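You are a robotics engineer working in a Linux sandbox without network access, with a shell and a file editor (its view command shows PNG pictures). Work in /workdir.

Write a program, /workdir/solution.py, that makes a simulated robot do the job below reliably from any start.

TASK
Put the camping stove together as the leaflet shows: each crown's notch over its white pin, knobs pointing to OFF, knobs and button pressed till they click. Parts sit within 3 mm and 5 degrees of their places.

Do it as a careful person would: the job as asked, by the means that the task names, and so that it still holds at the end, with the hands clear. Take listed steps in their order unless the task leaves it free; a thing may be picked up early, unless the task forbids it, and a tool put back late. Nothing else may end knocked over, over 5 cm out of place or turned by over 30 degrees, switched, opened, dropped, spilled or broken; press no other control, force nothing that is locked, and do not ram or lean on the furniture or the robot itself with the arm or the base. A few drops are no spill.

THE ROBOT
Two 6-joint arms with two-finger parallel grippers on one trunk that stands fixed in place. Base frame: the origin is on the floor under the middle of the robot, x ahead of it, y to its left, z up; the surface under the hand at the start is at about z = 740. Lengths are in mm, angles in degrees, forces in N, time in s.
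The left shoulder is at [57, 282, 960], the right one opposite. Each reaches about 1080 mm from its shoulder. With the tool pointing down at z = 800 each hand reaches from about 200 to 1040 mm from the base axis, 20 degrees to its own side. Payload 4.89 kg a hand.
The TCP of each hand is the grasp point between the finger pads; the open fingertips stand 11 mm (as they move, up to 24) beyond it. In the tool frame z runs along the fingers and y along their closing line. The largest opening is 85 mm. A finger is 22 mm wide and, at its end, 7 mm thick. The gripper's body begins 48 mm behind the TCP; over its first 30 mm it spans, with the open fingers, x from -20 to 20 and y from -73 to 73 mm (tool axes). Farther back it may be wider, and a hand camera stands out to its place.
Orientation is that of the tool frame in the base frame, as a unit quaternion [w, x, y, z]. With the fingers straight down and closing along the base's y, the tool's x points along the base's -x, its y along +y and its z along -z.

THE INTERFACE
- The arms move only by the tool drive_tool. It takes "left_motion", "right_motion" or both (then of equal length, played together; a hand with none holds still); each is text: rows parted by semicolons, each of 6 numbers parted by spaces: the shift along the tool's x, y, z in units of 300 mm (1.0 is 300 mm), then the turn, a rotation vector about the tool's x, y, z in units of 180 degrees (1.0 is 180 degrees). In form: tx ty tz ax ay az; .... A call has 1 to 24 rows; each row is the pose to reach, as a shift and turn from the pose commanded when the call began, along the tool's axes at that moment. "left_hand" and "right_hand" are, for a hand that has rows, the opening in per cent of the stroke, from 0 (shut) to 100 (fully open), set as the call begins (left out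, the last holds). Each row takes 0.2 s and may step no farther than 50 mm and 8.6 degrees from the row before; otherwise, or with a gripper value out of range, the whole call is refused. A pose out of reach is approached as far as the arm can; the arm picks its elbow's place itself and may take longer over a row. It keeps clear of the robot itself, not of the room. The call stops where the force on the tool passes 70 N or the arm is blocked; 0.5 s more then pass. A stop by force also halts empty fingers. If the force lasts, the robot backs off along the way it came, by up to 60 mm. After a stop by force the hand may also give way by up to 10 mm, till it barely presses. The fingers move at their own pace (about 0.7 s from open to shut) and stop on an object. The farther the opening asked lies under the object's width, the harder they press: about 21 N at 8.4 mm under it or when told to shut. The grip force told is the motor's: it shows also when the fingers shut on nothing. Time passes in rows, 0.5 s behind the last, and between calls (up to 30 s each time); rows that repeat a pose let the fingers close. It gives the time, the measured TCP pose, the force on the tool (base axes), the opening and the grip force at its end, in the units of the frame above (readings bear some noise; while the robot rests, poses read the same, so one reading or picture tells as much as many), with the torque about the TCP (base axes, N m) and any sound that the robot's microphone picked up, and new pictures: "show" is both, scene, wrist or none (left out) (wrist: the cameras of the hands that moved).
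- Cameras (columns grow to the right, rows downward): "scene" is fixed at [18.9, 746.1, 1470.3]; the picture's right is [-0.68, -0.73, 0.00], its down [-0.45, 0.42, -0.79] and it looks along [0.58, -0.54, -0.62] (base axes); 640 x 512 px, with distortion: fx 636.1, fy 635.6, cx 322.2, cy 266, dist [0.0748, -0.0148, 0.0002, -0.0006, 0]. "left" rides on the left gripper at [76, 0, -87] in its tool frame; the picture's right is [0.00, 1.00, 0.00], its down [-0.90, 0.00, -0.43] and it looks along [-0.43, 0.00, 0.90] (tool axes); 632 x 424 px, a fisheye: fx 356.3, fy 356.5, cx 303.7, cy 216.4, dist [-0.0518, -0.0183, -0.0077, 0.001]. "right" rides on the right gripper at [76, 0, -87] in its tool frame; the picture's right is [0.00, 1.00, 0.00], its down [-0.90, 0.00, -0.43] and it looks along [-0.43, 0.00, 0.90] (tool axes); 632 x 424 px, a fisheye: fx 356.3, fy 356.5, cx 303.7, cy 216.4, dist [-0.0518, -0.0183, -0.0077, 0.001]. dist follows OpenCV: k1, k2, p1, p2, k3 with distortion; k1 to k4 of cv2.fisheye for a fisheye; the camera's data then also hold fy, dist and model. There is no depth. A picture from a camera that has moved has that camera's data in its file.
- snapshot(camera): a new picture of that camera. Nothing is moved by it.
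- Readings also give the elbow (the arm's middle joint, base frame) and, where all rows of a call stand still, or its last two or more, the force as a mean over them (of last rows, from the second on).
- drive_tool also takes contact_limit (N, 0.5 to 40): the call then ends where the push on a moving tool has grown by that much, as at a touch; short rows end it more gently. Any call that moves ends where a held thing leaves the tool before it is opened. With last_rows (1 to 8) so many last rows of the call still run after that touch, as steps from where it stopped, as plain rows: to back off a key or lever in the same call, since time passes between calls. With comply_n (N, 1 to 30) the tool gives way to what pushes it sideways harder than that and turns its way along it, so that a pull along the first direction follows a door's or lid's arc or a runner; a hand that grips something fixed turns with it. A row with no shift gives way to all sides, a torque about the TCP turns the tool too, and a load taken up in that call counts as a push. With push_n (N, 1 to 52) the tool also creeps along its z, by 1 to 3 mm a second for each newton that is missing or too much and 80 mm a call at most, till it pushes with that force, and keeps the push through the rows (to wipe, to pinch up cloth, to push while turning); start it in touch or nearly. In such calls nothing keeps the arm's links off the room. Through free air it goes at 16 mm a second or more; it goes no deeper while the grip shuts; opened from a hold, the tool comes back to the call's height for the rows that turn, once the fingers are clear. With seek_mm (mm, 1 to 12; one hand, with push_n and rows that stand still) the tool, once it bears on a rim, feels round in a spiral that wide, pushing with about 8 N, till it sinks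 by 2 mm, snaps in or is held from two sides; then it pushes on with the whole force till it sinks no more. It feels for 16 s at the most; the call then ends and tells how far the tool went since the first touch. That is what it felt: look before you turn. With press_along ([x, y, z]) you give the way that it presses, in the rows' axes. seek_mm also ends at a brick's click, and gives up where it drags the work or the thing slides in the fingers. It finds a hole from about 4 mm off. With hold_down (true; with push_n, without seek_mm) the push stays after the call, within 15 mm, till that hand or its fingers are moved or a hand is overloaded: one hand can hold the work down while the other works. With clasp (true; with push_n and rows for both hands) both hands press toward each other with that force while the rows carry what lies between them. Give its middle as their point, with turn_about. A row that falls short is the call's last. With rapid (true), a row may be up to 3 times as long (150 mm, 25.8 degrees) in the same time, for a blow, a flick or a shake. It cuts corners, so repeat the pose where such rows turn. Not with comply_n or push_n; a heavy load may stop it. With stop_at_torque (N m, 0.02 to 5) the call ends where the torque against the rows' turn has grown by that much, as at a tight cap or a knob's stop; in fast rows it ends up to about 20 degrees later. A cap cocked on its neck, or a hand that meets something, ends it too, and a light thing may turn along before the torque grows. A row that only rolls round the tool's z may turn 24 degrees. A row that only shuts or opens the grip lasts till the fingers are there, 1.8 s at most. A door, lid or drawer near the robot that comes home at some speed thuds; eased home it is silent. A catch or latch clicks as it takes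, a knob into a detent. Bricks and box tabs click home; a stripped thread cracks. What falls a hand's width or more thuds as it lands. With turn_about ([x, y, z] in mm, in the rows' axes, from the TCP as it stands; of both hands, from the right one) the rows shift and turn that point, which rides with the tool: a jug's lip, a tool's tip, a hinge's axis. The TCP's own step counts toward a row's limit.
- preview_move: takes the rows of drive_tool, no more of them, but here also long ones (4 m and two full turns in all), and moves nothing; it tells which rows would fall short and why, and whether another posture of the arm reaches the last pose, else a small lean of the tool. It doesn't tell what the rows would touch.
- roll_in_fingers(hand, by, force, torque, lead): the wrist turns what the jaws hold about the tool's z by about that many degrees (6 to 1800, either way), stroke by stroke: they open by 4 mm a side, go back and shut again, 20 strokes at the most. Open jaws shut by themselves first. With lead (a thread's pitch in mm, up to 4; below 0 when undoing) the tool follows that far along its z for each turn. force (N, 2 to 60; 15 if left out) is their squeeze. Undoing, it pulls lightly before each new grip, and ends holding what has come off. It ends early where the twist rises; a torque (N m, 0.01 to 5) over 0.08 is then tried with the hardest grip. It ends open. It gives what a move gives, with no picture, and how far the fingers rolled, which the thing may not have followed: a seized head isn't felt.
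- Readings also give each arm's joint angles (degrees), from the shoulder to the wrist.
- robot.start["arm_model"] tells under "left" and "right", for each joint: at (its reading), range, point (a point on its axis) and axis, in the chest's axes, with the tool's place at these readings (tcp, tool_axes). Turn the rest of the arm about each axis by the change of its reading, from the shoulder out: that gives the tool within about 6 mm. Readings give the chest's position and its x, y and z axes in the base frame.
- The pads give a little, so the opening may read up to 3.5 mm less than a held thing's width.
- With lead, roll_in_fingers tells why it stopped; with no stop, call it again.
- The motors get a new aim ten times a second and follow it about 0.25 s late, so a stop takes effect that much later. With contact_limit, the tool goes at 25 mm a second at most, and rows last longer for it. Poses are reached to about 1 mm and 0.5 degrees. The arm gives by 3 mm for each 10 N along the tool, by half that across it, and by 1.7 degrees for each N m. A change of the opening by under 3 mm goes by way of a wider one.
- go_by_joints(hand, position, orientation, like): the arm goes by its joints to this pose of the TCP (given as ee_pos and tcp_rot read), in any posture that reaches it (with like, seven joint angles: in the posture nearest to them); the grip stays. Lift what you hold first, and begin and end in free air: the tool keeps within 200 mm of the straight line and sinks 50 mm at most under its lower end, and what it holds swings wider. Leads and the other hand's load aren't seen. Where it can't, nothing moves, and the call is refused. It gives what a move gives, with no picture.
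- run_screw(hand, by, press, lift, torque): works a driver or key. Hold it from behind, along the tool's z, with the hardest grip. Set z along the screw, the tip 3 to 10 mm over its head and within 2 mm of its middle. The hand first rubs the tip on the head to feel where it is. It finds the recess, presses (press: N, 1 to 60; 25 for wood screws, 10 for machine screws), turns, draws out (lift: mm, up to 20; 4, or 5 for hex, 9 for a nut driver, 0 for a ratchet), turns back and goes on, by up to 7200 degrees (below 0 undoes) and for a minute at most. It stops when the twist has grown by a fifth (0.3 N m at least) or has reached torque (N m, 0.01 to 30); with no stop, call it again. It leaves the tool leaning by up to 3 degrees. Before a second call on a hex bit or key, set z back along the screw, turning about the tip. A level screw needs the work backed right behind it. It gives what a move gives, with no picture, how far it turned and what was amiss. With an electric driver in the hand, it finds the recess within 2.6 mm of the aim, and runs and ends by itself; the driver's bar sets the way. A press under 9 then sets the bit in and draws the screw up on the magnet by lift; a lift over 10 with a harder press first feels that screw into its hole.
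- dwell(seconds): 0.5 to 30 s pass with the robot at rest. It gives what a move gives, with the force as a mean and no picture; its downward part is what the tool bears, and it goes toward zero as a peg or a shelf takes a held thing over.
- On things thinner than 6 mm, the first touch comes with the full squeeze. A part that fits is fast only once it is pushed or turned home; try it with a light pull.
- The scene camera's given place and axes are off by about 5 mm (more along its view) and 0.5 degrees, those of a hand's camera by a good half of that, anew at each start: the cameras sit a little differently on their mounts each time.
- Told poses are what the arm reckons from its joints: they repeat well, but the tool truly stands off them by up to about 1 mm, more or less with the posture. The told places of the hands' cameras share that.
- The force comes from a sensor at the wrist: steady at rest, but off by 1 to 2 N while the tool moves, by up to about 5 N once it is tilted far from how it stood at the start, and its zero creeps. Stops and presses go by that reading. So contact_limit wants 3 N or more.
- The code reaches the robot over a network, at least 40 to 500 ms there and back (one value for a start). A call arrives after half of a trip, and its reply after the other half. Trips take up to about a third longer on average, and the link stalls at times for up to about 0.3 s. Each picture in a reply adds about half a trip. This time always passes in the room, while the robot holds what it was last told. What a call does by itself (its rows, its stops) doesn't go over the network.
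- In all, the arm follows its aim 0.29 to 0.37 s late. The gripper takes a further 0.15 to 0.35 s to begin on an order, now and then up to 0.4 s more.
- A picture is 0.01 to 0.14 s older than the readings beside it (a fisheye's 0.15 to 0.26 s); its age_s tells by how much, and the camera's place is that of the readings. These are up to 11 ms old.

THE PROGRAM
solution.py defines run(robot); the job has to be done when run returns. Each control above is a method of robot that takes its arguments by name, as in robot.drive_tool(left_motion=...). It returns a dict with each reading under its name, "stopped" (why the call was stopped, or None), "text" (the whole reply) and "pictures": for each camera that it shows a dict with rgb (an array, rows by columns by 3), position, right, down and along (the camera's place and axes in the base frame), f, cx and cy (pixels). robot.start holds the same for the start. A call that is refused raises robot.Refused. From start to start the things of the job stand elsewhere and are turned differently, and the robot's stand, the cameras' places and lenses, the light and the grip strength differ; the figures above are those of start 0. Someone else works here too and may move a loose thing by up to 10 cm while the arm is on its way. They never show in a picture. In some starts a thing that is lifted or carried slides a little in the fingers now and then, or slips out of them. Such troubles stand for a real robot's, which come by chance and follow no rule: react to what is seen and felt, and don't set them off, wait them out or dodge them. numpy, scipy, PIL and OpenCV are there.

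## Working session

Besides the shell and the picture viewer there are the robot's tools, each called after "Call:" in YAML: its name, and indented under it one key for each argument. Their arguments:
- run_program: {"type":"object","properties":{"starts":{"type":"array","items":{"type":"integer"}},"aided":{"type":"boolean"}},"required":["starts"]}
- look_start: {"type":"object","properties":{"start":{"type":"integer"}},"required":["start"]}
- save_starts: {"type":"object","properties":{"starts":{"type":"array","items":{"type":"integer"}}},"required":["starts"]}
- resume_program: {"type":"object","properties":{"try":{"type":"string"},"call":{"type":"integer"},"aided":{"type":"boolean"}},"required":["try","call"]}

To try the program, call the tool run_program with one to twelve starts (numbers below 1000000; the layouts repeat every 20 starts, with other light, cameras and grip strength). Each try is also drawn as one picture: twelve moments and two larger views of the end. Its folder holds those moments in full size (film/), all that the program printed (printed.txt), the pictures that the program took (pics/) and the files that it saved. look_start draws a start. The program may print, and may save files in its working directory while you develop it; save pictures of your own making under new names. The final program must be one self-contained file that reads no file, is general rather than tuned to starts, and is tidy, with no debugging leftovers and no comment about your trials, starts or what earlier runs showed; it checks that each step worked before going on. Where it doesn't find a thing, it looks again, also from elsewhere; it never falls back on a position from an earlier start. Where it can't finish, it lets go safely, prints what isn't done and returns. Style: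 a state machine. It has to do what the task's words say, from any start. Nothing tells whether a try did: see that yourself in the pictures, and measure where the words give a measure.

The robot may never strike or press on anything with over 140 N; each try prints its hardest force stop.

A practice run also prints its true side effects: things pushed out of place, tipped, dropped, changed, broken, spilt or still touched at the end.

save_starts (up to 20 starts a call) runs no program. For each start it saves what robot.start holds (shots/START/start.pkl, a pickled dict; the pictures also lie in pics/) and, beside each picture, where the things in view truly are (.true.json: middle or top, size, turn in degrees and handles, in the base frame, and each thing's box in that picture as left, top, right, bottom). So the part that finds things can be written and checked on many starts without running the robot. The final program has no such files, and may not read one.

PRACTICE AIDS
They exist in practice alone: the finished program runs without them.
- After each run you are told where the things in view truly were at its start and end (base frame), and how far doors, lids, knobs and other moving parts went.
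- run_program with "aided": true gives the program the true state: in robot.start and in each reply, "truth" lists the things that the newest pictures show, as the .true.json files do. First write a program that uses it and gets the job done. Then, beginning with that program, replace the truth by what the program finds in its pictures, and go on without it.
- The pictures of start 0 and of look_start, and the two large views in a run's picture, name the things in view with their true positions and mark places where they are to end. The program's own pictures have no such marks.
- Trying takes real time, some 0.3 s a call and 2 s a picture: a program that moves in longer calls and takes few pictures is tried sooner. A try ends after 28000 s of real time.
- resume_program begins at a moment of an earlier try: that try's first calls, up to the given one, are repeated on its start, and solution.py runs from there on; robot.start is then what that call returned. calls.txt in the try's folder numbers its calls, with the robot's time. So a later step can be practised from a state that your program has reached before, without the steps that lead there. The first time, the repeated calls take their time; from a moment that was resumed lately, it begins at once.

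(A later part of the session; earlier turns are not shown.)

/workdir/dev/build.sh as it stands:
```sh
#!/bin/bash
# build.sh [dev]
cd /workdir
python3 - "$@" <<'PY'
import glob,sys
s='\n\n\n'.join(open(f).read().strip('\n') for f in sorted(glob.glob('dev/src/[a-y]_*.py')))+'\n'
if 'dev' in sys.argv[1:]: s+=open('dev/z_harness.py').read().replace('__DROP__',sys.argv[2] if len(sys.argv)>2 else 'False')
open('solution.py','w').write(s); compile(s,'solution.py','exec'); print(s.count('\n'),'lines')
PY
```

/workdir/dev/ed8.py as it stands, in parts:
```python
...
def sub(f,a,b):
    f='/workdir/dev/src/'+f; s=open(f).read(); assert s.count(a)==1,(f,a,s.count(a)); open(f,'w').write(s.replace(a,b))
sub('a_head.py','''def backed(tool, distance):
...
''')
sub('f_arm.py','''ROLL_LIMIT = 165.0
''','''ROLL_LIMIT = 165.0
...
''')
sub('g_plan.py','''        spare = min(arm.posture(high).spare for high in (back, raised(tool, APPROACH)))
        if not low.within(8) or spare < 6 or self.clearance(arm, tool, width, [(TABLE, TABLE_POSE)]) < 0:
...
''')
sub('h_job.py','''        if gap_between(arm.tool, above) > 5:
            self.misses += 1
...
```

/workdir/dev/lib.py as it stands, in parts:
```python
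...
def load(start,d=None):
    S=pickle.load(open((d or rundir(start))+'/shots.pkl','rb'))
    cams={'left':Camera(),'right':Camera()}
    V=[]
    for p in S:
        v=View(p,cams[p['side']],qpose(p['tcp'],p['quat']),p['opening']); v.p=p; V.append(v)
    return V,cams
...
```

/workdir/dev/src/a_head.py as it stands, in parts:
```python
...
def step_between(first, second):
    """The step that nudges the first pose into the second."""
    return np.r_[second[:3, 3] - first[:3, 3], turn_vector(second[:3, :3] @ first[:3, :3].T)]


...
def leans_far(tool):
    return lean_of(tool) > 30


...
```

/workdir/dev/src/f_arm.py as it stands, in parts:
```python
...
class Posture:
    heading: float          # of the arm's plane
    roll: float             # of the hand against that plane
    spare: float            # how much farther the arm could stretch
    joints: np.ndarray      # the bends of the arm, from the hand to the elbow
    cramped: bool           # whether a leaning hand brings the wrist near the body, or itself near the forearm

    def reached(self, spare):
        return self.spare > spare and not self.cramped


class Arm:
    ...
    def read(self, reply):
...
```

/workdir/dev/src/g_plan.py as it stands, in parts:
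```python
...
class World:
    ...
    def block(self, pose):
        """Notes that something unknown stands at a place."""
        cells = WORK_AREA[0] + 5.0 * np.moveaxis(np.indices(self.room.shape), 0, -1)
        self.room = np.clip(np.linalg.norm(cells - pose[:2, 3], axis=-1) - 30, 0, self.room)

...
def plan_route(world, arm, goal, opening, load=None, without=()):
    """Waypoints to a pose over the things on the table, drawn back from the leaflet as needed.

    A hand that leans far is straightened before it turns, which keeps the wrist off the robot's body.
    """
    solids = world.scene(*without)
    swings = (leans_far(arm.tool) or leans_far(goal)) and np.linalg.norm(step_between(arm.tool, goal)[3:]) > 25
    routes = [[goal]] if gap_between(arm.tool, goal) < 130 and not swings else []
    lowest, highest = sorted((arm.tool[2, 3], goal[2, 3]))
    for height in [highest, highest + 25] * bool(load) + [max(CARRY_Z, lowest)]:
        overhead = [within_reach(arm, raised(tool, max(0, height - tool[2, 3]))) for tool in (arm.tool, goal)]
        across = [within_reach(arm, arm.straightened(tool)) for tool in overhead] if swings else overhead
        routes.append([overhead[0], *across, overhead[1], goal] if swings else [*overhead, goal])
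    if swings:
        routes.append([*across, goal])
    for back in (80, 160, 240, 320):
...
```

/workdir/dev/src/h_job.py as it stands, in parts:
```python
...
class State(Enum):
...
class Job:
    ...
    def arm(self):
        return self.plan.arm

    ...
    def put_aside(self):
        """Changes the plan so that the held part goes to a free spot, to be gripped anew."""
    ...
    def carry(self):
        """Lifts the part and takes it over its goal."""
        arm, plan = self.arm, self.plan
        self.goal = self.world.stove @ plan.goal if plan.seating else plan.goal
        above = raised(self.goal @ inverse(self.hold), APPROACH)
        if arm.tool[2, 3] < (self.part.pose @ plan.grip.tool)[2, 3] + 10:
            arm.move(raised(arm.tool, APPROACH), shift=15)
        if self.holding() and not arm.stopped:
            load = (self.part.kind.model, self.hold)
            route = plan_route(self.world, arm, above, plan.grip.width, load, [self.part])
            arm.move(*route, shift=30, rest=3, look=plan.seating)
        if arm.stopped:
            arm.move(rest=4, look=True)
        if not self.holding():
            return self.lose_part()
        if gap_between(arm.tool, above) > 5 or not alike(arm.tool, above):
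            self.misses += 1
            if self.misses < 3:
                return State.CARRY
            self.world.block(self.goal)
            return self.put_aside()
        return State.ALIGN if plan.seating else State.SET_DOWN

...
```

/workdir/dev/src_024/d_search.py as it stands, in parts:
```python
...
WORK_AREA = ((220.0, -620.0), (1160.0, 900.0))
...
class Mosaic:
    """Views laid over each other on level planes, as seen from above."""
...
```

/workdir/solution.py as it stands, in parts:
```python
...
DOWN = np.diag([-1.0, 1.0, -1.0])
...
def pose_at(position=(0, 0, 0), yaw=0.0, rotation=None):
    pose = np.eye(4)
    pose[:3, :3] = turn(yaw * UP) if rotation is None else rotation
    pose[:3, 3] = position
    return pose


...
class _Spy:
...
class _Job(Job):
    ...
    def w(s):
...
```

```bash
cd /workdir; cat > dev/ed9.py <<'E'
def sub(f,a,b):
    f='/workdir/dev/src/'+f; s=open(f).read(); assert s.count(a)==1,(f,a,s.count(a)); open(f,'w').write(s.replace(a,b))
sub('f_arm.py',"# whether a leaning hand brings the wrist near the body, or itself near the forearm","# whether a leaning hand brings the arm too near the body or itself")
sub('g_plan.py','''    swings = (leans_far(arm.tool) or leans_far(goal)) and np.linalg.norm(step_between(arm.tool, goal)[3:]) > 25
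''','''    angle = np.linalg.norm(step_between(arm.tool, goal)[3:])
    swings = angle > 25 and (leans_far(arm.tool) or leans_far(goal))
''')
sub('h_job.py','''            self.world.block(self.goal)
            return self.put_aside()
        return State.ALIGN''','''            if not plan.seating:
                self.world.block(self.goal)
            return self.put_aside()
        return State.ALIGN''')
E
python3 dev/ed9.py; bash dev/build.sh dev; awk 'length>110' dev/src/*.py; cat dev/pl.sh
```

```text
2148 lines
#!/bin/bash
# pl.sh run "part name" [calls]  : the log lines of one part
awk -v n="$2" '/^[A-Z_]+ /{s=$1; p=(substr($0,length($1)+2)==n); if(p&&s!="CHOOSE")printf "%s\n",s; next} p' /workdir/runs/$1/log.txt | { if [ -z "$3" ]; then grep -v '^   #'; else cat; fi; } | sed -e 's/stopped in row \([0-9]*\).*as was asked.*/touch@\1/' -e 's/  */ /g' -e 's/\.[0-9]\{6,\}//g' | awk '/^[A-Z_]+$/{pre=pre $0 " "; next}{print pre $0; pre=""}END{print pre}' | cut -c1-190
```

Call:
run_program:
  starts: [48]
  aided: true

```text
start 48: the program ran to its end; ended at 721 s after 204 calls; force stops 0; side effects: none; picture: runs/027_start48/film.png
truly, at the start (base frame, mm): camping stove middle [628.0, 130.0, 782.0], turned -90.0 degrees; drip dish middle [729.0, 547.0, 748.0], turned 61.0 degrees; pan support middle [332.0, 475.0, 765.0], turned 116.0 degrees; large burner crown middle [597.0, 420.0, 750.0], turned 168.0 degrees; large burner cover middle [702.0, -151.0, 747.0], turned -51.0 degrees; drip dish middle [782.0, -287.0, 748.0], turned -40.0 degrees; pan support middle [521.0, -251.0, 765.0], turned -90.0 degrees; small burner crown middle [564.0, -120.0, 750.0], turned -161.0 degrees; small burner cover middle [729.0, 416.0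, 747.0], turned 55.0 degrees; stove knob middle [835.0, 411.0, 753.0], turned -129.0 degrees; stove knob middle [457.0, -24.0, 753.0], turned 116.0 degrees; igniter button middle [797.0, -161.0, 749.0], turned -83.0 degrees; stove leaflet middle [886.0, 134.0, 873.0], turned -90.0 degrees
truly, at the end (base frame, mm): camping stove middle [628.0, 130.0, 782.0], turned -90.0 degrees; drip dish middle [653.0, 225.0, 810.0], turned 30.0 degrees; pan support middle [653.0, 225.0, 827.0], turned 90.0 degrees; large burner crown middle [653.0, 225.0, 817.0], turned -91.0 degrees; large burner cover middle [653.0, 225.0, 829.0], turned -21.0 degrees; drip dish middle [652.0, 35.0, 810.0], turned -9.0 degrees; pan support middle [653.0, 34.0, 827.0], turned -90.0 degrees; small burner crown middle [653.0, 35.0, 817.0], turned -89.0 degrees; small burner cover middle [652.0, 35.0, 829.0], turned 25.0 degrees; stove knob middle [533.0, 225.0, 817.0], turned -90.0 degrees; stove knob middle [533.0, 35.0, 817.0], turned -91.0 degrees; igniter button middle [533.0, 130.0, 813.0], turned -53.0 degrees; lamp post middle [708.0, 745.0, 831.0], turned -90.0 degrees
The stove is put together.
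calls 204 {'search': 2, 'study': 2, 'approach': 12, 'grasp': 11, 'align': 11, 'set_down': 0}
```

```bash
cd /workdir/dev; python3 sm.py '027*'; bash pl.sh 027_start48 "small crown" c | head -70
```

```text
027_start48 left knob: a?y?y(t1/0)agclsprk
APPROACH  #59 t220 l rows 22 {'left_hand': 76, 'show': 'wrist'} [ 563.5 -119.6 830.4] F [ 0.3 -0.4 0.2] op 65.7 
 examine small crown [ 562.4 -119.5 739.8] sup 0.84 q 0.79 n 215 err[-1.6 0.5 -0.2] yaw -0.2 tilt 0.0/0
GRASP  #60 t222 l rows 1 [ 561.9 -119. 816.8] F [-0.3 -0.6 0.3] op 65.7 
 #61 t226 l rows 14 {'contact_limit': 5.0} [ 563.2 -119.6 772. ] F [0. 0.1 0.3] op 65.7 
 #62 t228 l rows 5 {'left_hand': 0.0} [ 563.2 -119.7 772.2] F [-0.2 0.1 2. ] op 45.9 
CARRY  #63 t230 l rows 4 [ 563.3 -120. 831.7] F [-0.3 0.2 -0.7] op 45.9 
 #64 t234 l rows 16 {'show': 'wrist'} [652.2 34.6 898.4] F [-0.2 -0.2 -0.3] op 45.9 
ALIGN  hold sup 0.74 q 0.62 n 167 slid [-0.3 0. 1.5 -0.3 -0.1 0.8] err[-0.4 -0.4 -1. ] yaw -1.1 tilt 0.3/1
 stove_in sup 0.76 q 0.00 n 1227 [ 0.4 -0.3 -0.2 0. -0.1 -0. ] err[-0.3 -0.5 -0.4] yaw 0.0 tilt 0.1/0
 #65 t237 l rows 6 {'show': 'wrist'} [652.1 34.8 866. ] F [-0.6 -0.4 0. ] op 45.9 
 hold sup 0.70 q 0.62 n 156 slid [-0.1 0. 1.5 -0.3 -0.4 0.4] err[-0.5 -0.2 -0.4] yaw -1.5 tilt 0.5/1
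 stove_in sup 0.77 q 0.00 n 1035 [ 0.3 -0. -0.2 -0. -0.1 -0. ] err[-0.4 -0.2 -0.4] yaw -0.0 tilt 0.1/0
SEAT  #66 t240 l rows 3 [652.9 34.4 863.4] F [-0.3 -0.5 -0.1] op 45.9 
 #67 t244 l rows 14 {'contact_limit': 5.0} [652.3 34.9 839.1] F [ 0.1 -0.2 0.3] op 45.9 ['touch@14
 #68 t245 l rows 3 [652.4 34.8 839.1] F [-0.1 -0.5 0.2] op 45.9 
RELEASE  left -0.9 [ 0.2 -0. 0.3]
 #69 t246 l rows 2 [652.4 34.8 839.1] F [ 0.1 -0.6 0. ] op 45.9 
 #70 t248 l rows 5 {'left_hand': 70} [652.8 35.5 839.1] F [-0.3 -0.5 0.1] op 60.1 
 #71 t251 l rows 7 {'show': 'wrist'} [652.9 35.3 899. ] F [-0.1 -0.3 -0.2] op 60.1 
CHECK  stove_in sup 0.74 q 0.00 n 1313 [-0. -0.3 -0.2 0. -0.1 0. ] err[-0.7 -0.5 -0.3] yaw 0.1 tilt 0.1/0
 inspect small crown 1 sup 0.78 q 0.75 n 193 [ 0.5 0.8 -0.5 0.1 -0.4 0.4] err[-1.1 0.7 -0.8] yaw -0.5 tilt 0.4/0
 plan left pitch 0 w 58 seating True cost 0.2 lean 0 slant 0 [ 701.5 -151.1 739.1]
```

```bash
cd /workdir/runs; for d in 023_* 024_* 027_*; do echo $d $(stat -c %y $d/pics/000_left.png $d/pics/002_left.png $d/solution.py $d/calls.txt $d/film.png | cut -c12-19); done; uptime; nproc; ps aux --sort=-%cpu | head -5; cd ../dev; bash pl.sh 027_start48 "left knob" | head -40;  grep -c . ../runs/027_start48/log.txt; grep cpu ../runs/027_start48/log.txt | tr '\n' ' '
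```

```text
023_start1 00:00:00 00:00:00 00:28:01 00:00:00 00:00:00
023_start10 00:00:00 00:00:00 00:27:29 00:00:00 00:00:00
023_start14 00:00:00 00:00:00 00:27:28 00:00:00 00:00:00
023_start15 00:00:00 00:00:00 00:27:28 00:00:00 00:00:00
023_start19 00:00:00 00:00:00 00:27:28 00:00:00 00:00:00
023_start3 00:00:00 00:00:00 00:28:03 00:00:00 00:00:00
024_start42 00:00:00 00:00:00 01:01:11 00:00:00 00:00:00
024_start44 00:00:00 00:00:00 01:01:34 00:00:00 00:00:00
024_start45 00:00:00 00:00:00 01:01:36 00:00:00 00:00:00
024_start47 00:00:00 00:00:00 01:01:11 00:00:00 00:00:00
024_start48 00:00:00 00:00:00 01:01:11 00:00:00 00:00:00
024_start49 00:00:00 00:00:00 01:01:09 00:00:00 00:00:00
027_start48 00:00:00 00:00:00 09:12:26 00:00:00 00:00:00
 09:31:22 up 21:06,  0 users,  load average: 0.08, 0.16, 0.12
2
USER       PID %CPU %MEM    VSZ   RSS TTY      STAT START   TIME COMMAND
agent     8358  6.6  0.0   5748  3044 ?        S    09:31   0:00 bash /dev/fd/3
root         1  0.2  0.3  66160 13908 ?        S<Ll Dec23   3:35 /process_api --firecracker-init --addr 0.0.0.0:2024 --max-ws-buffer-size 32768 --block-local-connections --log-vsock-port 5002 --control-vsock-port 5001 --listen-vsock-port 2024 --tcp-readiness-only --auth-required
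root      7760  0.1  0.0      0     0 ?        I    08:48   0:04 [kdamond.0]
APPROACH  examine knob [277.1 514.8 740. ] sup 0.00 q 0.00 n 0 err[-557.9 103.8 0. ] yaw -171.4 tilt 0.0/0
SEARCH STUDY SEARCH  examine igniter button [ 796.9 -160.4 739.6] sup 0.86 q 0.79 n 106 
 examine knob [833.5 410.8 739.6] sup 0.70 q 0.61 n 361 
 examine knob [456.7 -23.5 739.8] sup 0.75 q 0.62 n 217 
 examine knob [515.4 323.2 740. ] sup 0.44 q 0.35 n 43 
 cpu 22
STUDY  examine knob [833.4 410. 739.3] sup 0.78 q 0.65 n 422 
 study 4 sup 0.83 q 0.71 n 605 at [216.3 280.2 -48.5] tilt 1 TRUE (array([-1.6, -0.8, 0.3]), 0)
 cpu 39
 plan left pitch 0 w 12 seating True cost 0.8 lean 1 slant 0 [833.5 410.3 739.5]
APPROACH  examine knob [833.6 409.9 739.8] sup 0.78 q 0.66 n 132 err[-1.4 -1.1 -0.2] yaw 0.3 tilt 0.0/0
GRASP CARRY ALIGN  hold sup 1.00 q 0.92 n 118 slid [ 0.6 0.1 2.8 0.1 -1.5 0.2] err[-0.9 -0.1 0.8] yaw 0.0 tilt 1.3/1
 stove_in sup 0.80 q 0.00 n 1365 [-0.1 0.4 -0.2 0.1 -0.1 0. ] err[-0.7 0.2 -0.3] yaw 0.1 tilt 0.1/0
 hold sup 1.00 q 0.93 n 115 slid [-0.4 0.4 4. 0.5 -0.5 0.1] err[-0.9 -0.1 0. ] yaw 0.1 tilt 0.8/2
 stove_in sup 0.80 q 0.00 n 1077 [-0.1 0.5 -0.5 0.1 -0.1 0.1] err[-0.7 0.4 -0.7] yaw 0.1 tilt 0.1/0
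 cpu 5
SEAT PRESS RELEASE  left 0.0 [-2.2 0.2 7.7]
CHECK  stove_in sup 0.80 q 0.00 n 1557 [-0.2 0.4 -0.1 0.1 -0.1 0.1] err[-0.8 0.2 -0.3] yaw 0.1 tilt 0.1/0
 inspect left knob 1 sup 0.90 q 0.85 n 151 [ 0.6 -0. -1.4 0.1 0.2 0.6] err[-0.1 -0.3 -1.4] yaw 0.7 tilt 0.3/0
 plan left pitch -18 w 12 seating True cost 4.7 lean 18 slant 0 [456.7 -23.5 739.8]

452
      cpu 7       cpu 52       cpu 4       cpu 5       cpu 22       cpu 39       cpu 5       cpu 4       cpu 4       cpu 11 
```

```bash
cd /workdir; bash dev/build.sh dev; python3 - <<'E'
import pickle,numpy as np,sys
sh,st=pickle.load(open('/workdir/runs/027_start48/meta.pkl','rb'))
d=[s for n,name,s in st if s['part']=='small crown' and name=='approach'][0]
m=pickle.load(open('/workdir/shots/0/start.pkl','rb'))['arm_model']
L=lambda a: None if a is None else np.asarray(a).tolist()
D=dict(stove=L(d['stove']),leaflet=L(d['leaflet']),parts=[(L(p),bool(x)) for p,x in d['parts']],cams=[(L(a),L(b)) for a,b in d['cams']],model=m)
s=open('solution.py').read()+'''

_D=%r
def run(robot):
    if robot.start.get("arm_model") is None: robot.start["arm_model"]=_D["model"]
    j=_Job(_Spy(robot)); _CTX['job']=j; w=j.world
    w.stove,w.leaflet=np.array(_D['stove']),np.array(_D['leaflet'])
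    for p,(pose,done) in zip(w.parts,_D['parts']): p.pose,p.done=(None if pose is None else np.array(pose)),done
    w.parts[8].pose=pose_at((835,411,740))
    for a,(m,wd) in zip(j.arms,_D['cams']): a.camera.mount,a.camera.wood=np.array(m),np.array(wd,np.float32)
    shape=Mosaic([],WORK_AREA,5.0,[]).shape
    cells=WORK_AREA[0]+5.0*np.moveaxis(np.indices(shape),0,-1)
    w.room=np.clip(np.minimum(np.minimum(cells[...,0]-270,cells[...,1]+380),950-cells[...,0]),0,200)
    j.part=w.parts[3]; j.part.lifted=True; j.part.tries=3; j.part.pose=pose_at((478,-128,761),rotation=DOWN)
    state=State.SEARCH; t=time.time()
    while not j.part.done and state is not State.FINISH and time.time()-t<540:
        state=getattr(j,state.name.lower())()
        if state is State.CHOOSE and w.parts[3].done: break
    print(state,w.parts[3].done,_CTX['seq'])
'''%D
open('solution.py','w').write(s)
E
grep -n "class Mosaic" -A22 dev/src/d_search.py
```

```text
2148 lines
61:class Mosaic:
62-    """Views laid over each other on level planes, as seen from above."""
63-
64-    def __init__(self, views, area, pitch, screens):
65-        self.views, self.pitch = views, pitch
66-        axes = [np.arange(low, high, pitch) for low, high in zip(*area)]
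67-        self.cells, self.shape = grid(*axes), tuple(map(len, axes))
68-        self.depths = [view.depths(screens) for view in views]
69-
70-    def sights(self, height):
71-        """For each view, the cells' likeness to the materials and the weight of that sight."""
72-        points = np.c_[self.cells, np.full(len(self.cells), height)]
73-        for view, depths in zip(self.views, self.depths):
74-            pixels, offsets = view.project(points), view.eye[:3, 3] - points
75-            distance = np.linalg.norm(offsets, axis=1)
76-            seen = view.holds(pixels, 8) & (view.lookup(depths, pixels) > distance - 12)
77-            weight = seen * (np.maximum(offsets[:, 2], 0) / distance) ** 4 * (400 / distance) ** 2
78-            yield view.lookup(view.likeness, pixels), weight.astype(np.float32)[:, None]
79-
80-    def layer(self, height):
81-        """The cells' mean likeness to the materials, and whether they were seen."""
82-        total, weights = 0, 1e-9
83-        for likeness, weight in self.sights(height):
```

Call:
resume_program:
  try: "024_start48"
  call: 83

```text
start 48: the program ran to its end; ended at 628 s after 63 calls; force stops 0; side effects: none; picture: runs/028_start48/film.png
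truly, at the start (base frame, mm): camping stove middle [628.0, 130.0, 782.0], turned -90.0 degrees; drip dish middle [729.0, 547.0, 748.0], turned 61.0 degrees; pan support middle [332.0, 475.0, 765.0], turned 116.0 degrees; large burner crown middle [597.0, 420.0, 750.0], turned 168.0 degrees; large burner cover middle [702.0, -151.0, 747.0], turned -51.0 degrees; drip dish middle [782.0, -287.0, 748.0], turned -40.0 degrees; pan support middle [521.0, -251.0, 765.0], turned -90.0 degrees; small burner crown middle [564.0, -120.0, 750.0], turned -161.0 degrees; small burner cover middle [729.0, 416.0, 747.0], turned 55.0 degrees; stove knob middle [835.0, 411.0, 753.0], turned -129.0 degrees; stove knob middle [457.0, -24.0, 753.0], turned 116.0 degrees; igniter button middle [797.0, -161.0, 749.0], turned -83.0 degrees; stove leaflet middle [886.0, 134.0, 873.0], turned -90.0 degrees
truly, at the end (base frame, mm): camping stove middle [628.0, 130.0, 782.0], turned -90.0 degrees; drip dish middle [653.0, 225.0, 810.0], turned 31.0 degrees; pan support middle [332.0, 475.0, 765.0], turned 116.0 degrees; large burner crown middle [653.0, 226.0, 817.0], turned -90.0 degrees; large burner cover middle [702.0, -151.0, 747.0], turned -51.0 degrees; drip dish middle [652.0, 35.0, 810.0], turned -9.0 degrees; pan support middle [521.0, -251.0, 765.0], turned -90.0 degrees; small burner crown middle [653.0, 35.0, 817.0], turned -89.0 degrees; small burner cover middle [729.0, 416.0, 747.0], turned 55.0 degrees; stove knob middle [835.0, 411.0, 753.0], turned -129.0 degrees; stove knob middle [457.0, -24.0, 753.0], turned 116.0 degrees; igniter button middle [797.0, -161.0, 749.0], turned -83.0 degrees; stove leaflet middle [886.0, 134.0, 873.0], turned -90.0 degrees; sprouting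 dome middle [518.0, 710.0, 758.0], turned 90.0 degrees; sprouting dome middle [593.0, 710.0, 758.0], turned 90.0 degrees
State.CHOOSE True ['search', 'study', 'choose', 'approach', 'grasp', 'carry', 'set_down', 'release', 'search', 'study', 'choose', 'approach', 'grasp', 'carry', 'search', 'study', 'choose', 'approach', 'grasp', 'carry', 'align', 'seat', 'release', 'check']
```

```bash
cd /workdir; bash dev/build.sh; cd dev; bash pl.sh 028_start48 "small crown" c | grep -v "examine" | cut -c1-170 | head -90
```

```text
2024 lines
SEARCH  #1 t337 r rows 24 {'right_hand': 100.0} [447.4 -82. 971.4] F [ 0.8 0.4 -0.7] op 84.9 
 #2 t342 r rows 21 {'right_hand': 100.0, 'show': 'wrist'} [ 478.3 -57.4 1000. ] F [ 0.8 0.3 -0.9] op 84.9 
 #3 t347 r rows 17 {'right_hand': 100.0, 'show': 'wrist'} [ 411.8 -151.1 999.6] F [ 1.2 0.7 -0.5] op 84.9 
 #4 t351 r rows 17 {'right_hand': 100.0, 'show': 'wrist'} [ 522.5 -182.4 1000.3] F [ 0.7 0.7 -0.7] op 84.9 
 cpu 3
STUDY  #5 t360 r rows 24 {'right_hand': 100.0} [458.3 -68.4 963.3] F [ 0.9 -0.1 -0.7] op 84.9 
 #6 t363 r rows 14 {'right_hand': 100.0, 'show': 'wrist'} [432. -24.8 870.8] F [ 1.4 0.8 -0.9] op 84.9 
 #7 t367 r rows 16 {'right_hand': 100.0, 'show': 'wrist'} [346.4 -54.4 869.8] F [ 1.4 0.8 -0.8] op 84.9 
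 #8 t371 r rows 16 {'right_hand': 100.0, 'show': 'wrist'} [ 390.9 -134.4 869.8] F [ 1. 1. -0.7] op 84.9 
 #9 t376 r rows 16 {'right_hand': 100.0, 'show': 'wrist'} [461.7 -76.7 869.9] F [ 1. 0.6 -0.7] op 84.9 
 study 4 sup 0.70 q 0.58 n 672 at [-219.1 -212.7 -51.7] tilt 179 TRUE None
 cpu 23
 plan left pitch 115 w 45.0 seating False cost 13.4 lean 64 slant 70 [398.4 -82.9 760.7]
APPROACH  #10 t405 r rows 24 [ 403.5 -519.6 1075.8] F [ 1.3 0.7 -0.7] op 84.9 
 #11 t406 r rows 3 [ 399.5 -540.1 1079.9] F [ 1.2 0.4 -0.6] op 84.9 
 #12 t412 l rows 24 {'left_hand': 67} [ 388. -147.9 950.7] F [0.4 0.5 2. ] op 57.4 
 #13 t415 l rows 13 {'left_hand': 67, 'show': 'wrist'} [ 386.6 -148.3 788.5] F [1.4 0.2 3.8] op 57.4 
GRASP  #14 t417 l rows 1 [ 388. -135.3 781.7] F [1. 0.2 4.1] op 57.4 
 #15 t420 l rows 14 {'contact_limit': 5.0} [395.6 -95.5 762.9] F [ 1.2 -0. 4.3] op 57.4 
 #16 t423 l rows 5 {'left_hand': 0.0} [395.5 -95.5 762.8] F [0.9 0.1 4.5] op 45.3 
CARRY  #17 t424 l rows 4 [395.5 -95.4 823. ] F [1.2 0.4 3.1] op 45.3 
 #18 t430 l rows 24 [ 399. -133.9 829.8] F [ 1.1 -2.2 -3. ] op 45.3 
 #19 t432 l rows 4 [ 400. -134.4 829.3] F [ 1.1 -2.4 -3.2] op 45.3 
SET_DOWN  #20 t437 l rows 24 {'contact_limit': 5.0} [ 400.8 -134.8 767.7] F [ 1.3 -2.2 -3. ] op 45.3 ['touch@24
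 #21 t438 l rows 3 [ 400.7 -134.7 767.9] F [ 0.7 -2.1 -3.4] op 45.3 
RELEASE  left -1.6 [-0.4 0.3 -0.2]
 #22 t440 l rows 2 [ 400.7 -134.7 767.9] F [ 0.7 -2. -3.2] op 45.3 
 #23 t442 l rows 5 {'left_hand': 69} [ 400.7 -134.7 767.9] F [ 0.7 -2.1 -2.8] op 59.2 
 #24 t444 l rows 7 {'show': 'wrist'} [ 400.5 -134.3 828.1] F [ 1.1 -2.7 -2.9] op 59.2 
SEARCH  #25 t450 l rows 24 [ 402.1 455.9 1063.8] F [ 0.5 -0.7 0.4] op 59.2 
 #26 t452 l rows 5 [ 399.7 539.6 1080.1] F [ 0.1 -0.1 0.7] op 59.2 
 #27 t456 r rows 17 {'right_hand': 100.0, 'show': 'wrist'} [ 397.9 -70.2 1000.3] F [ 0.7 0.8 -0.3] op 84.9 
 #28 t460 r rows 17 {'right_hand': 100.0, 'show': 'wrist'} [ 335.8 -166.9 1000.2] F [ 0.9 0.5 -0.7] op 84.9 
 #29 t465 r rows 17 {'right_hand': 100.0, 'show': 'wrist'} [ 447.7 -192.9 999.7] F [ 0.7 0.9 -0.7] op 84.9 
STUDY  #30 t473 r rows 24 {'right_hand': 100.0} [ 440.9 -102.3 905.1] F [ 1. 0.4 -0.5] op 84.9 
 #31 t476 r rows 12 {'right_hand': 100.0, 'show': 'wrist'} [437. -69.4 869.1] F [ 1.1 0.4 -0.6] op 84.9 
 #32 t480 r rows 16 {'right_hand': 100.0, 'show': 'wrist'} [348.5 -91.9 868.4] F [ 1.2 0.6 -0.4] op 84.9 
 #33 t485 r rows 16 {'right_hand': 100.0, 'show': 'wrist'} [ 386.7 -175.4 869.1] F [ 0.7 0.8 -0.5] op 84.9 
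 #34 t489 r rows 16 {'right_hand': 100.0, 'show': 'wrist'} [ 461.8 -124. 868.7] F [ 0.9 0.1 -0.5] op 84.9 
 study 4 sup 0.83 q 0.68 n 800 at [-215. -247.6 -51.8] tilt 1 TRUE None
 cpu 24
 plan right pitch 0 w 45.0 seating True cost 0.5 lean 1 slant 0 [ 402.4 -118. 739.5]
APPROACH  #35 t516 r rows 14 {'right_hand': 76, 'show': 'wrist'} [ 402.6 -117.8 831.3] F [ 1.4 0.5 -0.5] op 64.8 
GRASP  #36 t518 r rows 1 [ 402. -118.3 817.7] F [0.8 0.4 0.2] op 64.8 
 #37 t522 r rows 14 {'contact_limit': 5.0} [ 402.4 -118.2 771.4] F [ 1. 0.3 -0.4] op 64.8 
 #38 t524 r rows 5 {'right_hand': 0.0} [ 402.4 -118.3 771.4] F [ 0.9 0.2 -0.5] op 45.3 
CARRY  #39 t527 r rows 4 [ 402.6 -117.8 831.8] F [ 0.9 0.7 -0.8] op 0.0 ['stopped in row 4 (right hand): the held thing left the tool; the commanded pose is now the measu
 #40 t528 r rows 5 {'show': 'wrist'} [ 402.6 -117.8 831.8] F [ 1. 0.8 -0.8] op 0.0 
 LOST
 #41 t530 r rows 4 [ 402.3 -117.7 861.8] F [ 1. 0. -0.7] op 0.0 
SEARCH  #42 t536 r rows 24 {'right_hand': 100.0} [ 397.8 -47.6 1000. ] F [ 0.7 0.1 -0.8] op 84.9 
 #43 t537 r rows 1 {'right_hand': 100.0, 'show': 'wrist'} [397.5 -48.7 999.9] F [ 1.3 0.4 -0.6] op 84.9 
 #44 t541 r rows 17 {'right_hand': 100.0, 'show': 'wrist'} [ 339.3 -146.5 999.7] F [ 1.1 0.7 -0.8] op 84.9 
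 #45 t546 r rows 17 {'right_hand': 100.0, 'show': 'wrist'} [ 451.5 -167.7 1000.1] F [ 0.7 0.3 -0.4] op 84.9 
STUDY  #46 t554 r rows 24 {'right_hand': 100.0} [439.2 -98.2 904.7] F [ 1.4 0.5 -0.1] op 84.9 
 #47 t558 r rows 13 {'right_hand': 100.0, 'show': 'wrist'} [434.3 -72.5 869. ] F [ 0.9 0. -0.4] op 84.9 
 #48 t562 r rows 16 {'right_hand': 100.0, 'show': 'wrist'} [344.8 -94.5 867.9] F [ 1.1 0.5 -0.7] op 84.9 
 #49 t566 r rows 16 {'right_hand': 100.0, 'show': 'wrist'} [ 383.4 -179.4 868.9] F [ 0.9 0.7 -0.8] op 84.9 
 #50 t570 r rows 16 {'right_hand': 100.0, 'show': 'wrist'} [ 459. -126.9 868.5] F [ 0.8 0.2 -0.5] op 84.9 
 study 4 sup 0.77 q 0.63 n 739 at [-218.4 -250.9 -52.2] tilt 0 TRUE None
 cpu 23
 plan right pitch 0 w 45.0 seating True cost 0.6 lean 0 slant 0 [ 399. -121.2 739.1]
APPROACH  #51 t596 r rows 14 {'right_hand': 76, 'show': 'wrist'} [ 398.6 -121.4 831.3] F [ 1.1 0.4 -0.5] op 64.8 
GRASP  #52 t598 r rows 1 [ 399.4 -121.2 816.3] F [ 1. 0.6 -0.6] op 64.8 
 #53 t602 r rows 14 {'contact_limit': 5.0} [ 399.2 -121.6 772.9] F [ 0.7 0.4 -0.6] op 64.8 
 #54 t604 r rows 5 {'right_hand': 0.0} [ 399.2 -121.6 772.9] F [ 0.9 0.3 -0.4] op 45.3 
CARRY  #55 t606 r rows 4 [ 398.8 -121.8 832.3] F [ 0.9 0.5 -1.8] op 45.3 
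 #56 t611 r rows 19 {'show': 'wrist'} [651.4 35.8 899.2] F [ 0.7 0.5 -1.1] op 45.3 
ALIGN  hold sup 0.73 q 0.56 n 169 slid [-0.3 0.2 0.9 0.3 -0.4 -0.3] -
 stove_in sup 0.77 q 0.00 n 1366 [ 0.5 -0.2 0.6 -0. -0.1 0.1] -
 #57 t614 r rows 6 {'show': 'wrist'} [653. 34.8 866.7] F [ 0.8 0.4 -1.1] op 45.3 
 hold sup 0.73 q 0.56 n 168 slid [-0.3 0.3 0.7 0.6 -0.3 0.8] -
 stove_in sup 0.79 q 0.00 n 1223 [ 0.7 -0.1 0.4 -0.1 -0. 0. ] -
SEAT  #58 t617 r rows 3 [653.3 34.9 862.4] F [ 0.8 0.6 -1.3] op 45.3 
 #59 t621 r rows 14 {'contact_limit': 5.0} [652.7 34.5 839.8] F [ 1.1 0.7 -0.3] op 45.3 ['touch@14
 #60 t622 r rows 3 [652.7 34.5 839.8] F [ 1.1 0.5 -0.6] op 45.3 
RELEASE  left -0.1 [ 0.3 -0. 0.8]
 #61 t624 r rows 2 [652.7 34.5 839.8] F [ 1.1 0.6 -0.6] op 45.3 
 #62 t626 r rows 5 {'right_hand': 69} [652.7 34.5 839.8] F [ 0.9 0.5 -0.8] op 59.5 
 #63 t628 r rows 7 {'show': 'wrist'} [652.4 34.5 899.5] F [ 0.9 0.5 -0.8] op 59.5 
CHECK  stove_in sup 0.77 q 0.00 n 1495 [ 0.8 0.1 0.8 -0. -0.1 -0. ] -
 inspect small crown 1 sup 0.75 q 0.71 n 188 [-0.5 -0. -0.4 0.2 -0.3 0.8] -
```

```bash
cd /workdir; grep -c "harness\|truth\|pickle" solution.py; tail -5 solution.py; cp solution.py dev/tidy_029.py
```

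```text
0
        return State.END


def run(robot):
    Job(robot).run()
```

Call:
run_program:
  starts: [50,51,52,53,54,55,56,57,58,59]
  aided: false

```text
start 50: the program ran to its end; ended at 583 s after 177 calls; force stops 0; side effects: none; picture: runs/029_start50/film.png
truly, at the start (base frame, mm): camping stove middle [778.0, 130.0, 782.0], turned -90.0 degrees; drip dish middle [912.0, 574.0, 748.0], turned -138.0 degrees; pan support middle [683.0, 573.0, 765.0], turned 16.0 degrees; large burner crown middle [532.0, 242.0, 750.0], turned 170.0 degrees; large burner cover middle [691.0, -123.0, 747.0], turned 97.0 degrees; drip dish middle [912.0, -283.0, 748.0], turned -24.0 degrees; pan support middle [730.0, -266.0, 765.0], turned -124.0 degrees; small burner crown middle [562.0, 146.0, 750.0], turned -128.0 degrees; small burner cover middle [947.0, 393.0, 747.0], turned -98.0 degrees; stove knob middle [778.0, 382.0, 753.0], turned -96.0 degrees; stove knob middle [546.0, -62.0, 753.0], turned 160.0 degrees; igniter button middle [884.0, -144.0, 749.0], turned -46.0 degrees
truly, at the end (base frame, mm): camping stove middle [778.0, 130.0, 782.0], turned -90.0 degrees; drip dish middle [803.0, 225.0, 810.0], turned -167.0 degrees; pan support middle [804.0, 224.0, 827.0], turned 0.0 degrees; large burner crown middle [803.0, 225.0, 817.0], turned -90.0 degrees; large burner cover middle [803.0, 226.0, 829.0], turned 127.0 degrees; drip dish middle [803.0, 35.0, 810.0], turned 6.0 degrees; pan support middle [804.0, 35.0, 827.0], turned -90.0 degrees; small burner crown middle [803.0, 35.0, 817.0], turned -90.0 degrees; small burner cover middle [803.0, 34.0, 829.0], turned -113.0 degrees; stove knob middle [683.0, 225.0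, 817.0], turned -90.0 degrees; stove knob middle [683.0, 35.0, 817.0], turned -89.0 degrees; igniter button middle [683.0, 130.0, 813.0], turned -30.0 degrees; sprouting dome middle [668.0, 710.0, 758.0], turned 90.0 degrees
The stove is put together.

start 51: the program did not end by itself; ended at 67 s after 17 calls; force stops 0; side effects: none; picture: runs/029_start51/film.png
truly, at the start (base frame, mm): camping stove middle [644.0, 100.0, 782.0], turned 10.0 degrees; drip dish middle [931.0, 579.0, 748.0], turned 9.0 degrees; pan support middle [518.0, 508.0, 765.0], turned 9.0 degrees; large burner crown middle [703.0, 406.0, 750.0], turned 23.0 degrees; large burner cover middle [707.0, -139.0, 747.0], turned 98.0 degrees; drip dish middle [807.0, -264.0, 748.0], turned -172.0 degrees; pan support middle [615.0, -308.0, 765.0], turned -166.0 degrees; small burner crown middle [796.0, -157.0, 750.0], turned -69.0 degrees; small burner cover middle [880.0, 422.0, 747.0], turned 70.0 degrees; stove knob middle [815.0, 315.0, 753.0], turned 27.0 degrees; stove knob middle [933.0, -162.0, 753.0], turned 157.0 degrees; igniter button middle [546.0, -108.0, 749.0], turned 93.0 degrees
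truly, at the end (base frame, mm): camping stove middle [644.0, 100.0, 782.0], turned 10.0 degrees; drip dish middle [931.0, 579.0, 748.0], turned 9.0 degrees; pan support middle [518.0, 508.0, 765.0], turned 9.0 degrees; large burner crown middle [703.0, 406.0, 750.0], turned 23.0 degrees; large burner cover middle [707.0, -139.0, 747.0], turned 98.0 degrees; drip dish middle [807.0, -264.0, 748.0], turned -172.0 degrees; pan support middle [615.0, -308.0, 765.0], turned -166.0 degrees; small burner crown middle [796.0, -157.0, 750.0], turned -69.0 degrees; small burner cover middle [880.0, 422.0, 747.0], turned 70.0 degrees; stove knob middle [815.0, 315.0, 753.0], turned 27.0 degrees; stove knob middle [933.0, -162.0, 753.0], turned 157.0 degrees; igniter button middle [546.0, -108.0, 749.0], turned 93.0 degrees; stove leaflet middle [979.0, 116.0, 873.0], turned -88.0 degrees

start 52: the program ran to its end; ended at 1256 s after 285 calls; force stops 0; side effects: none; picture: runs/029_start52/film.png
truly, at the start (base frame, mm): camping stove middle [685.0, 166.0, 782.0], turned -91.0 degrees; drip dish middle [727.0, 616.0, 748.0], turned 91.0 degrees; pan support middle [437.0, 590.0, 765.0], turned 38.0 degrees; large burner crown middle [450.0, 382.0, 750.0], turned 10.0 degrees; large burner cover middle [619.0, -147.0, 747.0], turned -40.0 degrees; drip dish middle [745.0, -184.0, 748.0], turned 106.0 degrees; pan support middle [408.0, -140.0, 765.0], turned -75.0 degrees; small burner crown middle [434.0, 64.0, 750.0], turned -84.0 degrees; small burner cover middle [658.0, 468.0, 747.0], turned 55.0 degrees; stove knob middle [840.0, 464.0, 753.0], turned -106.0 degrees; stove knob middle [942.0, -139.0, 753.0], turned 172.0 degrees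; igniter button middle [581.0, -257.0, 749.0], turned -76.0 degrees
truly, at the end (base frame, mm): camping stove middle [685.0, 165.0, 782.0], turned -91.0 degrees; drip dish middle [712.0, 260.0, 810.0], turned 60.0 degrees; pan support middle [712.0, 260.0, 827.0], turned -1.0 degrees; large burner crown middle [712.0, 260.0, 817.0], turned -90.0 degrees; large burner cover middle [711.0, 260.0, 829.0], turned -10.0 degrees; drip dish middle [710.0, 71.0, 810.0], turned 120.0 degrees; pan support middle [709.0, 70.0, 827.0], turned -91.0 degrees; small burner crown middle [709.0, 70.0, 817.0], turned -91.0 degrees; small burner cover middle [709.0, 70.0, 829.0], turned -98.0 degrees; stove knob middle [592.0, 262.0, 817.0], turned -90.0 degrees; stove knob middle [589.0, 72.0, 817.0], turned -90.0 degrees; igniter button middle [590.0, 167.0, 813.0], turned -47.0 degrees; sprouting dome middle [568.0, 760.0, 758.0], turned 90.0 degrees
The stove is put together.

start 53: the simulator could not run this start; take another

start 54: the program ran to its end; ended at 638 s after 201 calls; force stops 0; side effects: none; picture: runs/029_start54/film.png
truly, at the start (base frame, mm): camping stove middle [535.0, 140.0, 782.0], turned 173.0 degrees; drip dish middle [762.0, 456.0, 748.0], turned 93.0 degrees; pan support middle [559.0, 585.0, 765.0], turned -171.0 degrees; large burner crown middle [518.0, 386.0, 750.0], turned -38.0 degrees; large burner cover middle [587.0, -107.0, 747.0], turned 145.0 degrees; drip dish middle [826.0, -274.0, 748.0], turned -3.0 degrees; pan support middle [624.0, -270.0, 765.0], turned -68.0 degrees; small burner crown middle [414.0, -117.0, 750.0], turned 19.0 degrees; small burner cover middle [653.0, 429.0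, 747.0], turned 106.0 degrees; stove knob middle [370.0, 360.0, 753.0], turned -69.0 degrees; stove knob middle [790.0, -116.0, 753.0], turned 36.0 degrees; igniter button middle [713.0, -110.0, 749.0], turned -55.0 degrees; lamp post middle [708.0, 745.0, 831.0], turned -90.0 degrees; sprouting dome middle [593.0, 710.0, 758.0], turned 90.0 degrees; sprouting dome middle [518.0, 710.0, 758.0], turned 90.0 degrees; post block middle [708.0, 745.0, 758.0], turned -90.0 degrees
truly, at the end (base frame, mm): camping stove middle [535.0, 140.0, 782.0], turned 173.0 degrees; drip dish middle [438.0, 127.0, 810.0], turned 57.0 degrees; pan support middle [437.0, 127.0, 827.0], turned 83.0 degrees; large burner crown middle [626.0, 103.0, 817.0], turned 172.0 degrees; large burner cover middle [626.0, 103.0, 829.0], turned 134.0 degrees; drip dish middle [626.0, 103.0, 810.0], turned 36.0 degrees; pan support middle [626.0, 104.0, 827.0], turned -7.0 degrees; small burner crown middle [437.0, 127.0, 817.0], turned 171.0 degrees; small burner cover middle [437.0, 127.0, 829.0], turned 68.0 degrees; stove knob middle [453.0, 246.0, 817.0], turned 172.0 degrees; stove knob middle [641.0, 222.0, 817.0], turned 175.0 degrees; igniter button middle [547.0, 234.0, 813.0], turned -32.0 degrees; sprouting dome middle [518.0, 710.0, 758.0], turned 90.0 degrees; sprouting dome middle [593.0, 710.0, 758.0], turned 90.0 degrees; sprouting dome middle [518.0, 785.0, 758.0], turned 90.0 degrees; sprouting dome middle [593.0, 785.0, 758.0], turned 90.0 degrees
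The stove is put together.

start 55: the simulator could not run this start; take another

start 56: the program ran to its end; ended at 572 s after 177 calls; force stops 0; side effects: none; picture: runs/029_start56/film.png
truly, at the start (base frame, mm): camping stove middle [635.0, 150.0, 782.0], turned -90.0 degrees; drip dish middle [761.0, 619.0, 748.0], turned -42.0 degrees; pan support middle [542.0, 604.0, 765.0], turned -85.0 degrees; large burner crown middle [418.0, 160.0, 750.0], turned 160.0 degrees; large burner cover middle [344.0, 26.0, 747.0], turned 65.0 degrees; drip dish middle [655.0, -213.0, 748.0], turned -93.0 degrees; pan support middle [390.0, -242.0, 765.0], turned -143.0 degrees; small burner crown middle [591.0, -108.0, 750.0], turned -53.0 degrees; small burner cover middle [801.0, 457.0, 747.0], turned 172.0 degrees; stove knob middle [519.0, 387.0, 753.0], turned -115.0 degrees; stove knob middle [685.0, -95.0, 753.0], turned 144.0 degrees; igniter button middle [801.0, -232.0, 749.0], turned 155.0 degrees
truly, at the end (base frame, mm): camping stove middle [635.0, 150.0, 782.0], turned -90.0 degrees; drip dish middle [661.0, 245.0, 810.0], turned -71.0 degrees; pan support middle [661.0, 245.0, 827.0], turned -91.0 degrees; large burner crown middle [661.0, 245.0, 817.0], turned -90.0 degrees; large burner cover middle [660.0, 245.0, 829.0], turned 95.0 degrees; drip dish middle [659.0, 55.0, 810.0], turned -79.0 degrees; pan support middle [659.0, 54.0, 827.0], turned -90.0 degrees; small burner crown middle [659.0, 55.0, 817.0], turned -91.0 degrees; small burner cover middle [659.0, 55.0, 829.0], turned 142.0 degrees; stove knob middle [541.0, 246.0, 817.0], turned -90.0 degrees; stove knob middle [539.0, 56.0, 817.0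], turned -90.0 degrees; igniter button middle [540.0, 151.0, 813.0], turned -175.0 degrees; sprouting dome middle [518.0, 760.0, 758.0], turned 90.0 degrees; sprouting dome middle [593.0, 760.0, 758.0], turned 90.0 degrees; sprouting dome middle [518.0, 835.0, 758.0], turned 90.0 degrees
The stove is put together.

start 57: the simulator could not run this start; take another

start 58: the program ran to its end; ended at 677 s after 193 calls; force stops 0; side effects: none; picture: runs/029_start58/film.png
truly, at the start (base frame, mm): camping stove middle [567.0, -5.0, 782.0], turned 2.0 degrees; drip dish middle [793.0, 490.0, 748.0], turned -114.0 degrees; pan support middle [392.0, 369.0, 765.0], turned -95.0 degrees; large burner crown middle [700.0, 196.0, 750.0], turned -70.0 degrees; large burner cover middle [778.0, -212.0, 747.0], turned 55.0 degrees; drip dish middle [792.0, -423.0, 748.0], turned 127.0 degrees; pan support middle [611.0, -392.0, 765.0], turned 71.0 degrees; small burner crown middle [541.0, -202.0, 750.0], turned -142.0 degrees; small burner cover middle [887.0, 354.0, 747.0], turned 150.0 degrees; stove knob middle [762.0, 295.0, 753.0], turned 37.0 degrees; stove knob middle [616.0, -241.0, 753.0], turned 120.0 degrees; igniter button middle [939.0, -243.0, 749.0], turned 15.0 degrees; stove leaflet middle [931.0, 57.0, 873.0], turned -91.0 degrees; sprouting dome middle [643.0, 610.0, 758.0], turned 90.0 degrees; lamp post middle [758.0, 645.0, 831.0], turned -90.0 degrees; sprouting dome middle [568.0, 610.0, 758.0], turned 90.0 degrees
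truly, at the end (base frame, mm): camping stove middle [567.0, -5.0, 782.0], turned 2.0 degrees; drip dish middle [662.0, 22.0, 810.0], turned -157.0 degrees; pan support middle [471.0, 17.0, 827.0], turned -178.0 degrees; large burner crown middle [472.0, 16.0, 817.0], turned 3.0 degrees; large burner cover middle [472.0, 17.0, 829.0], turned 87.0 degrees; drip dish middle [472.0, 17.0, 810.0], turned 174.0 degrees; pan support middle [662.0, 23.0, 827.0], turned -178.0 degrees; small burner crown middle [661.0, 23.0, 817.0], turned 2.0 degrees; small burner cover middle [661.0, 23.0, 829.0], turned 122.0 degrees; stove knob middle [666.0, -97.0, 817.0], turned 2.0 degrees; stove knob middle [476.0, -103.0, 817.0], turned 2.0 degrees; igniter button middle [571.0, -100.0, 813.0], turned 28.0 degrees; sprouting dome middle [568.0, 610.0, 758.0], turned 90.0 degrees; sprouting dome middle [568.0, 685.0, 758.0], turned 90.0 degrees; sprouting dome middle [643.0, 610.0, 758.0], turned 90.0 degrees; sprouting dome middle [643.0, 685.0, 758.0], turned 90.0 degrees
The stove is put together.

start 59: the simulator could not run this start; take another
```

```bash
cd /workdir/runs; ls -d 029*; ls 029_start51 029_start51/pics | tr '\n' ' '; echo; cat 029_start51/printed.txt; tail -5 029_start51/calls.txt; echo; sed -n 15,24p 029_start50/calls.txt; for d in 029_*; do echo $d $(stat -c %y $d/solution.py $d | cut -c12-19); done; free -m; dmesg 2>/dev/null | tail -5
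```

```text
029_start50
029_start51
029_start52
029_start53
029_start54
029_start55
029_start56
029_start57
029_start58
029_start59
029_start51: calls.txt film film.png pics printed.txt solution.py  029_start51/pics: 000_left.json 000_left.png 000_right.json 000_right.png 000_scene.json 000_scene.png 002_left.json 002_left.png 004_left.json 004_left.png 005_left.json 005_left.png 007_left.json 007_left.png 009_right.json 009_right.png 011_right.json 011_right.png 012_right.json 012_right.png 014_right.json 014_right.png 015_right.json 015_right.png 017_right.json 017_right.png 018_right.json 018_right.png 021_left.json 021_left.png 023_left.json 023_left.png 024_left.json 024_left.png 
13 50.1 s drive_tool
14 54.5 s drive_tool
15 59.0 s drive_tool
16 62.8 s drive_tool
17 66.5 s drive_tool

15 60.3 s drive_tool
16 64.1 s drive_tool
17 67.9 s drive_tool
18 73.3 s drive_tool
19 74.7 s drive_tool
20 78.5 s drive_tool
21 81.5 s drive_tool
22 83.2 s drive_tool
23 88.0 s drive_tool
24 90.9 s drive_tool
029_start50 09:41:13 10:08:11
029_start51 09:41:17 09:45:24
029_start52 09:41:18 10:22:27
029_start53 09:41:54 09:41:54
029_start54 09:41:54 10:09:30
029_start55 09:41:51 09:41:51
029_start56 09:41:18 10:07:51
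029_start57 09:42:20 09:42:21
029_start58 09:42:23 10:09:36
029_start59 09:41:46 09:41:47
               total        used        free      shared  buff/cache   available
Mem:            3984         356        3625          13         231        3627
Swap:              0           0           0
```

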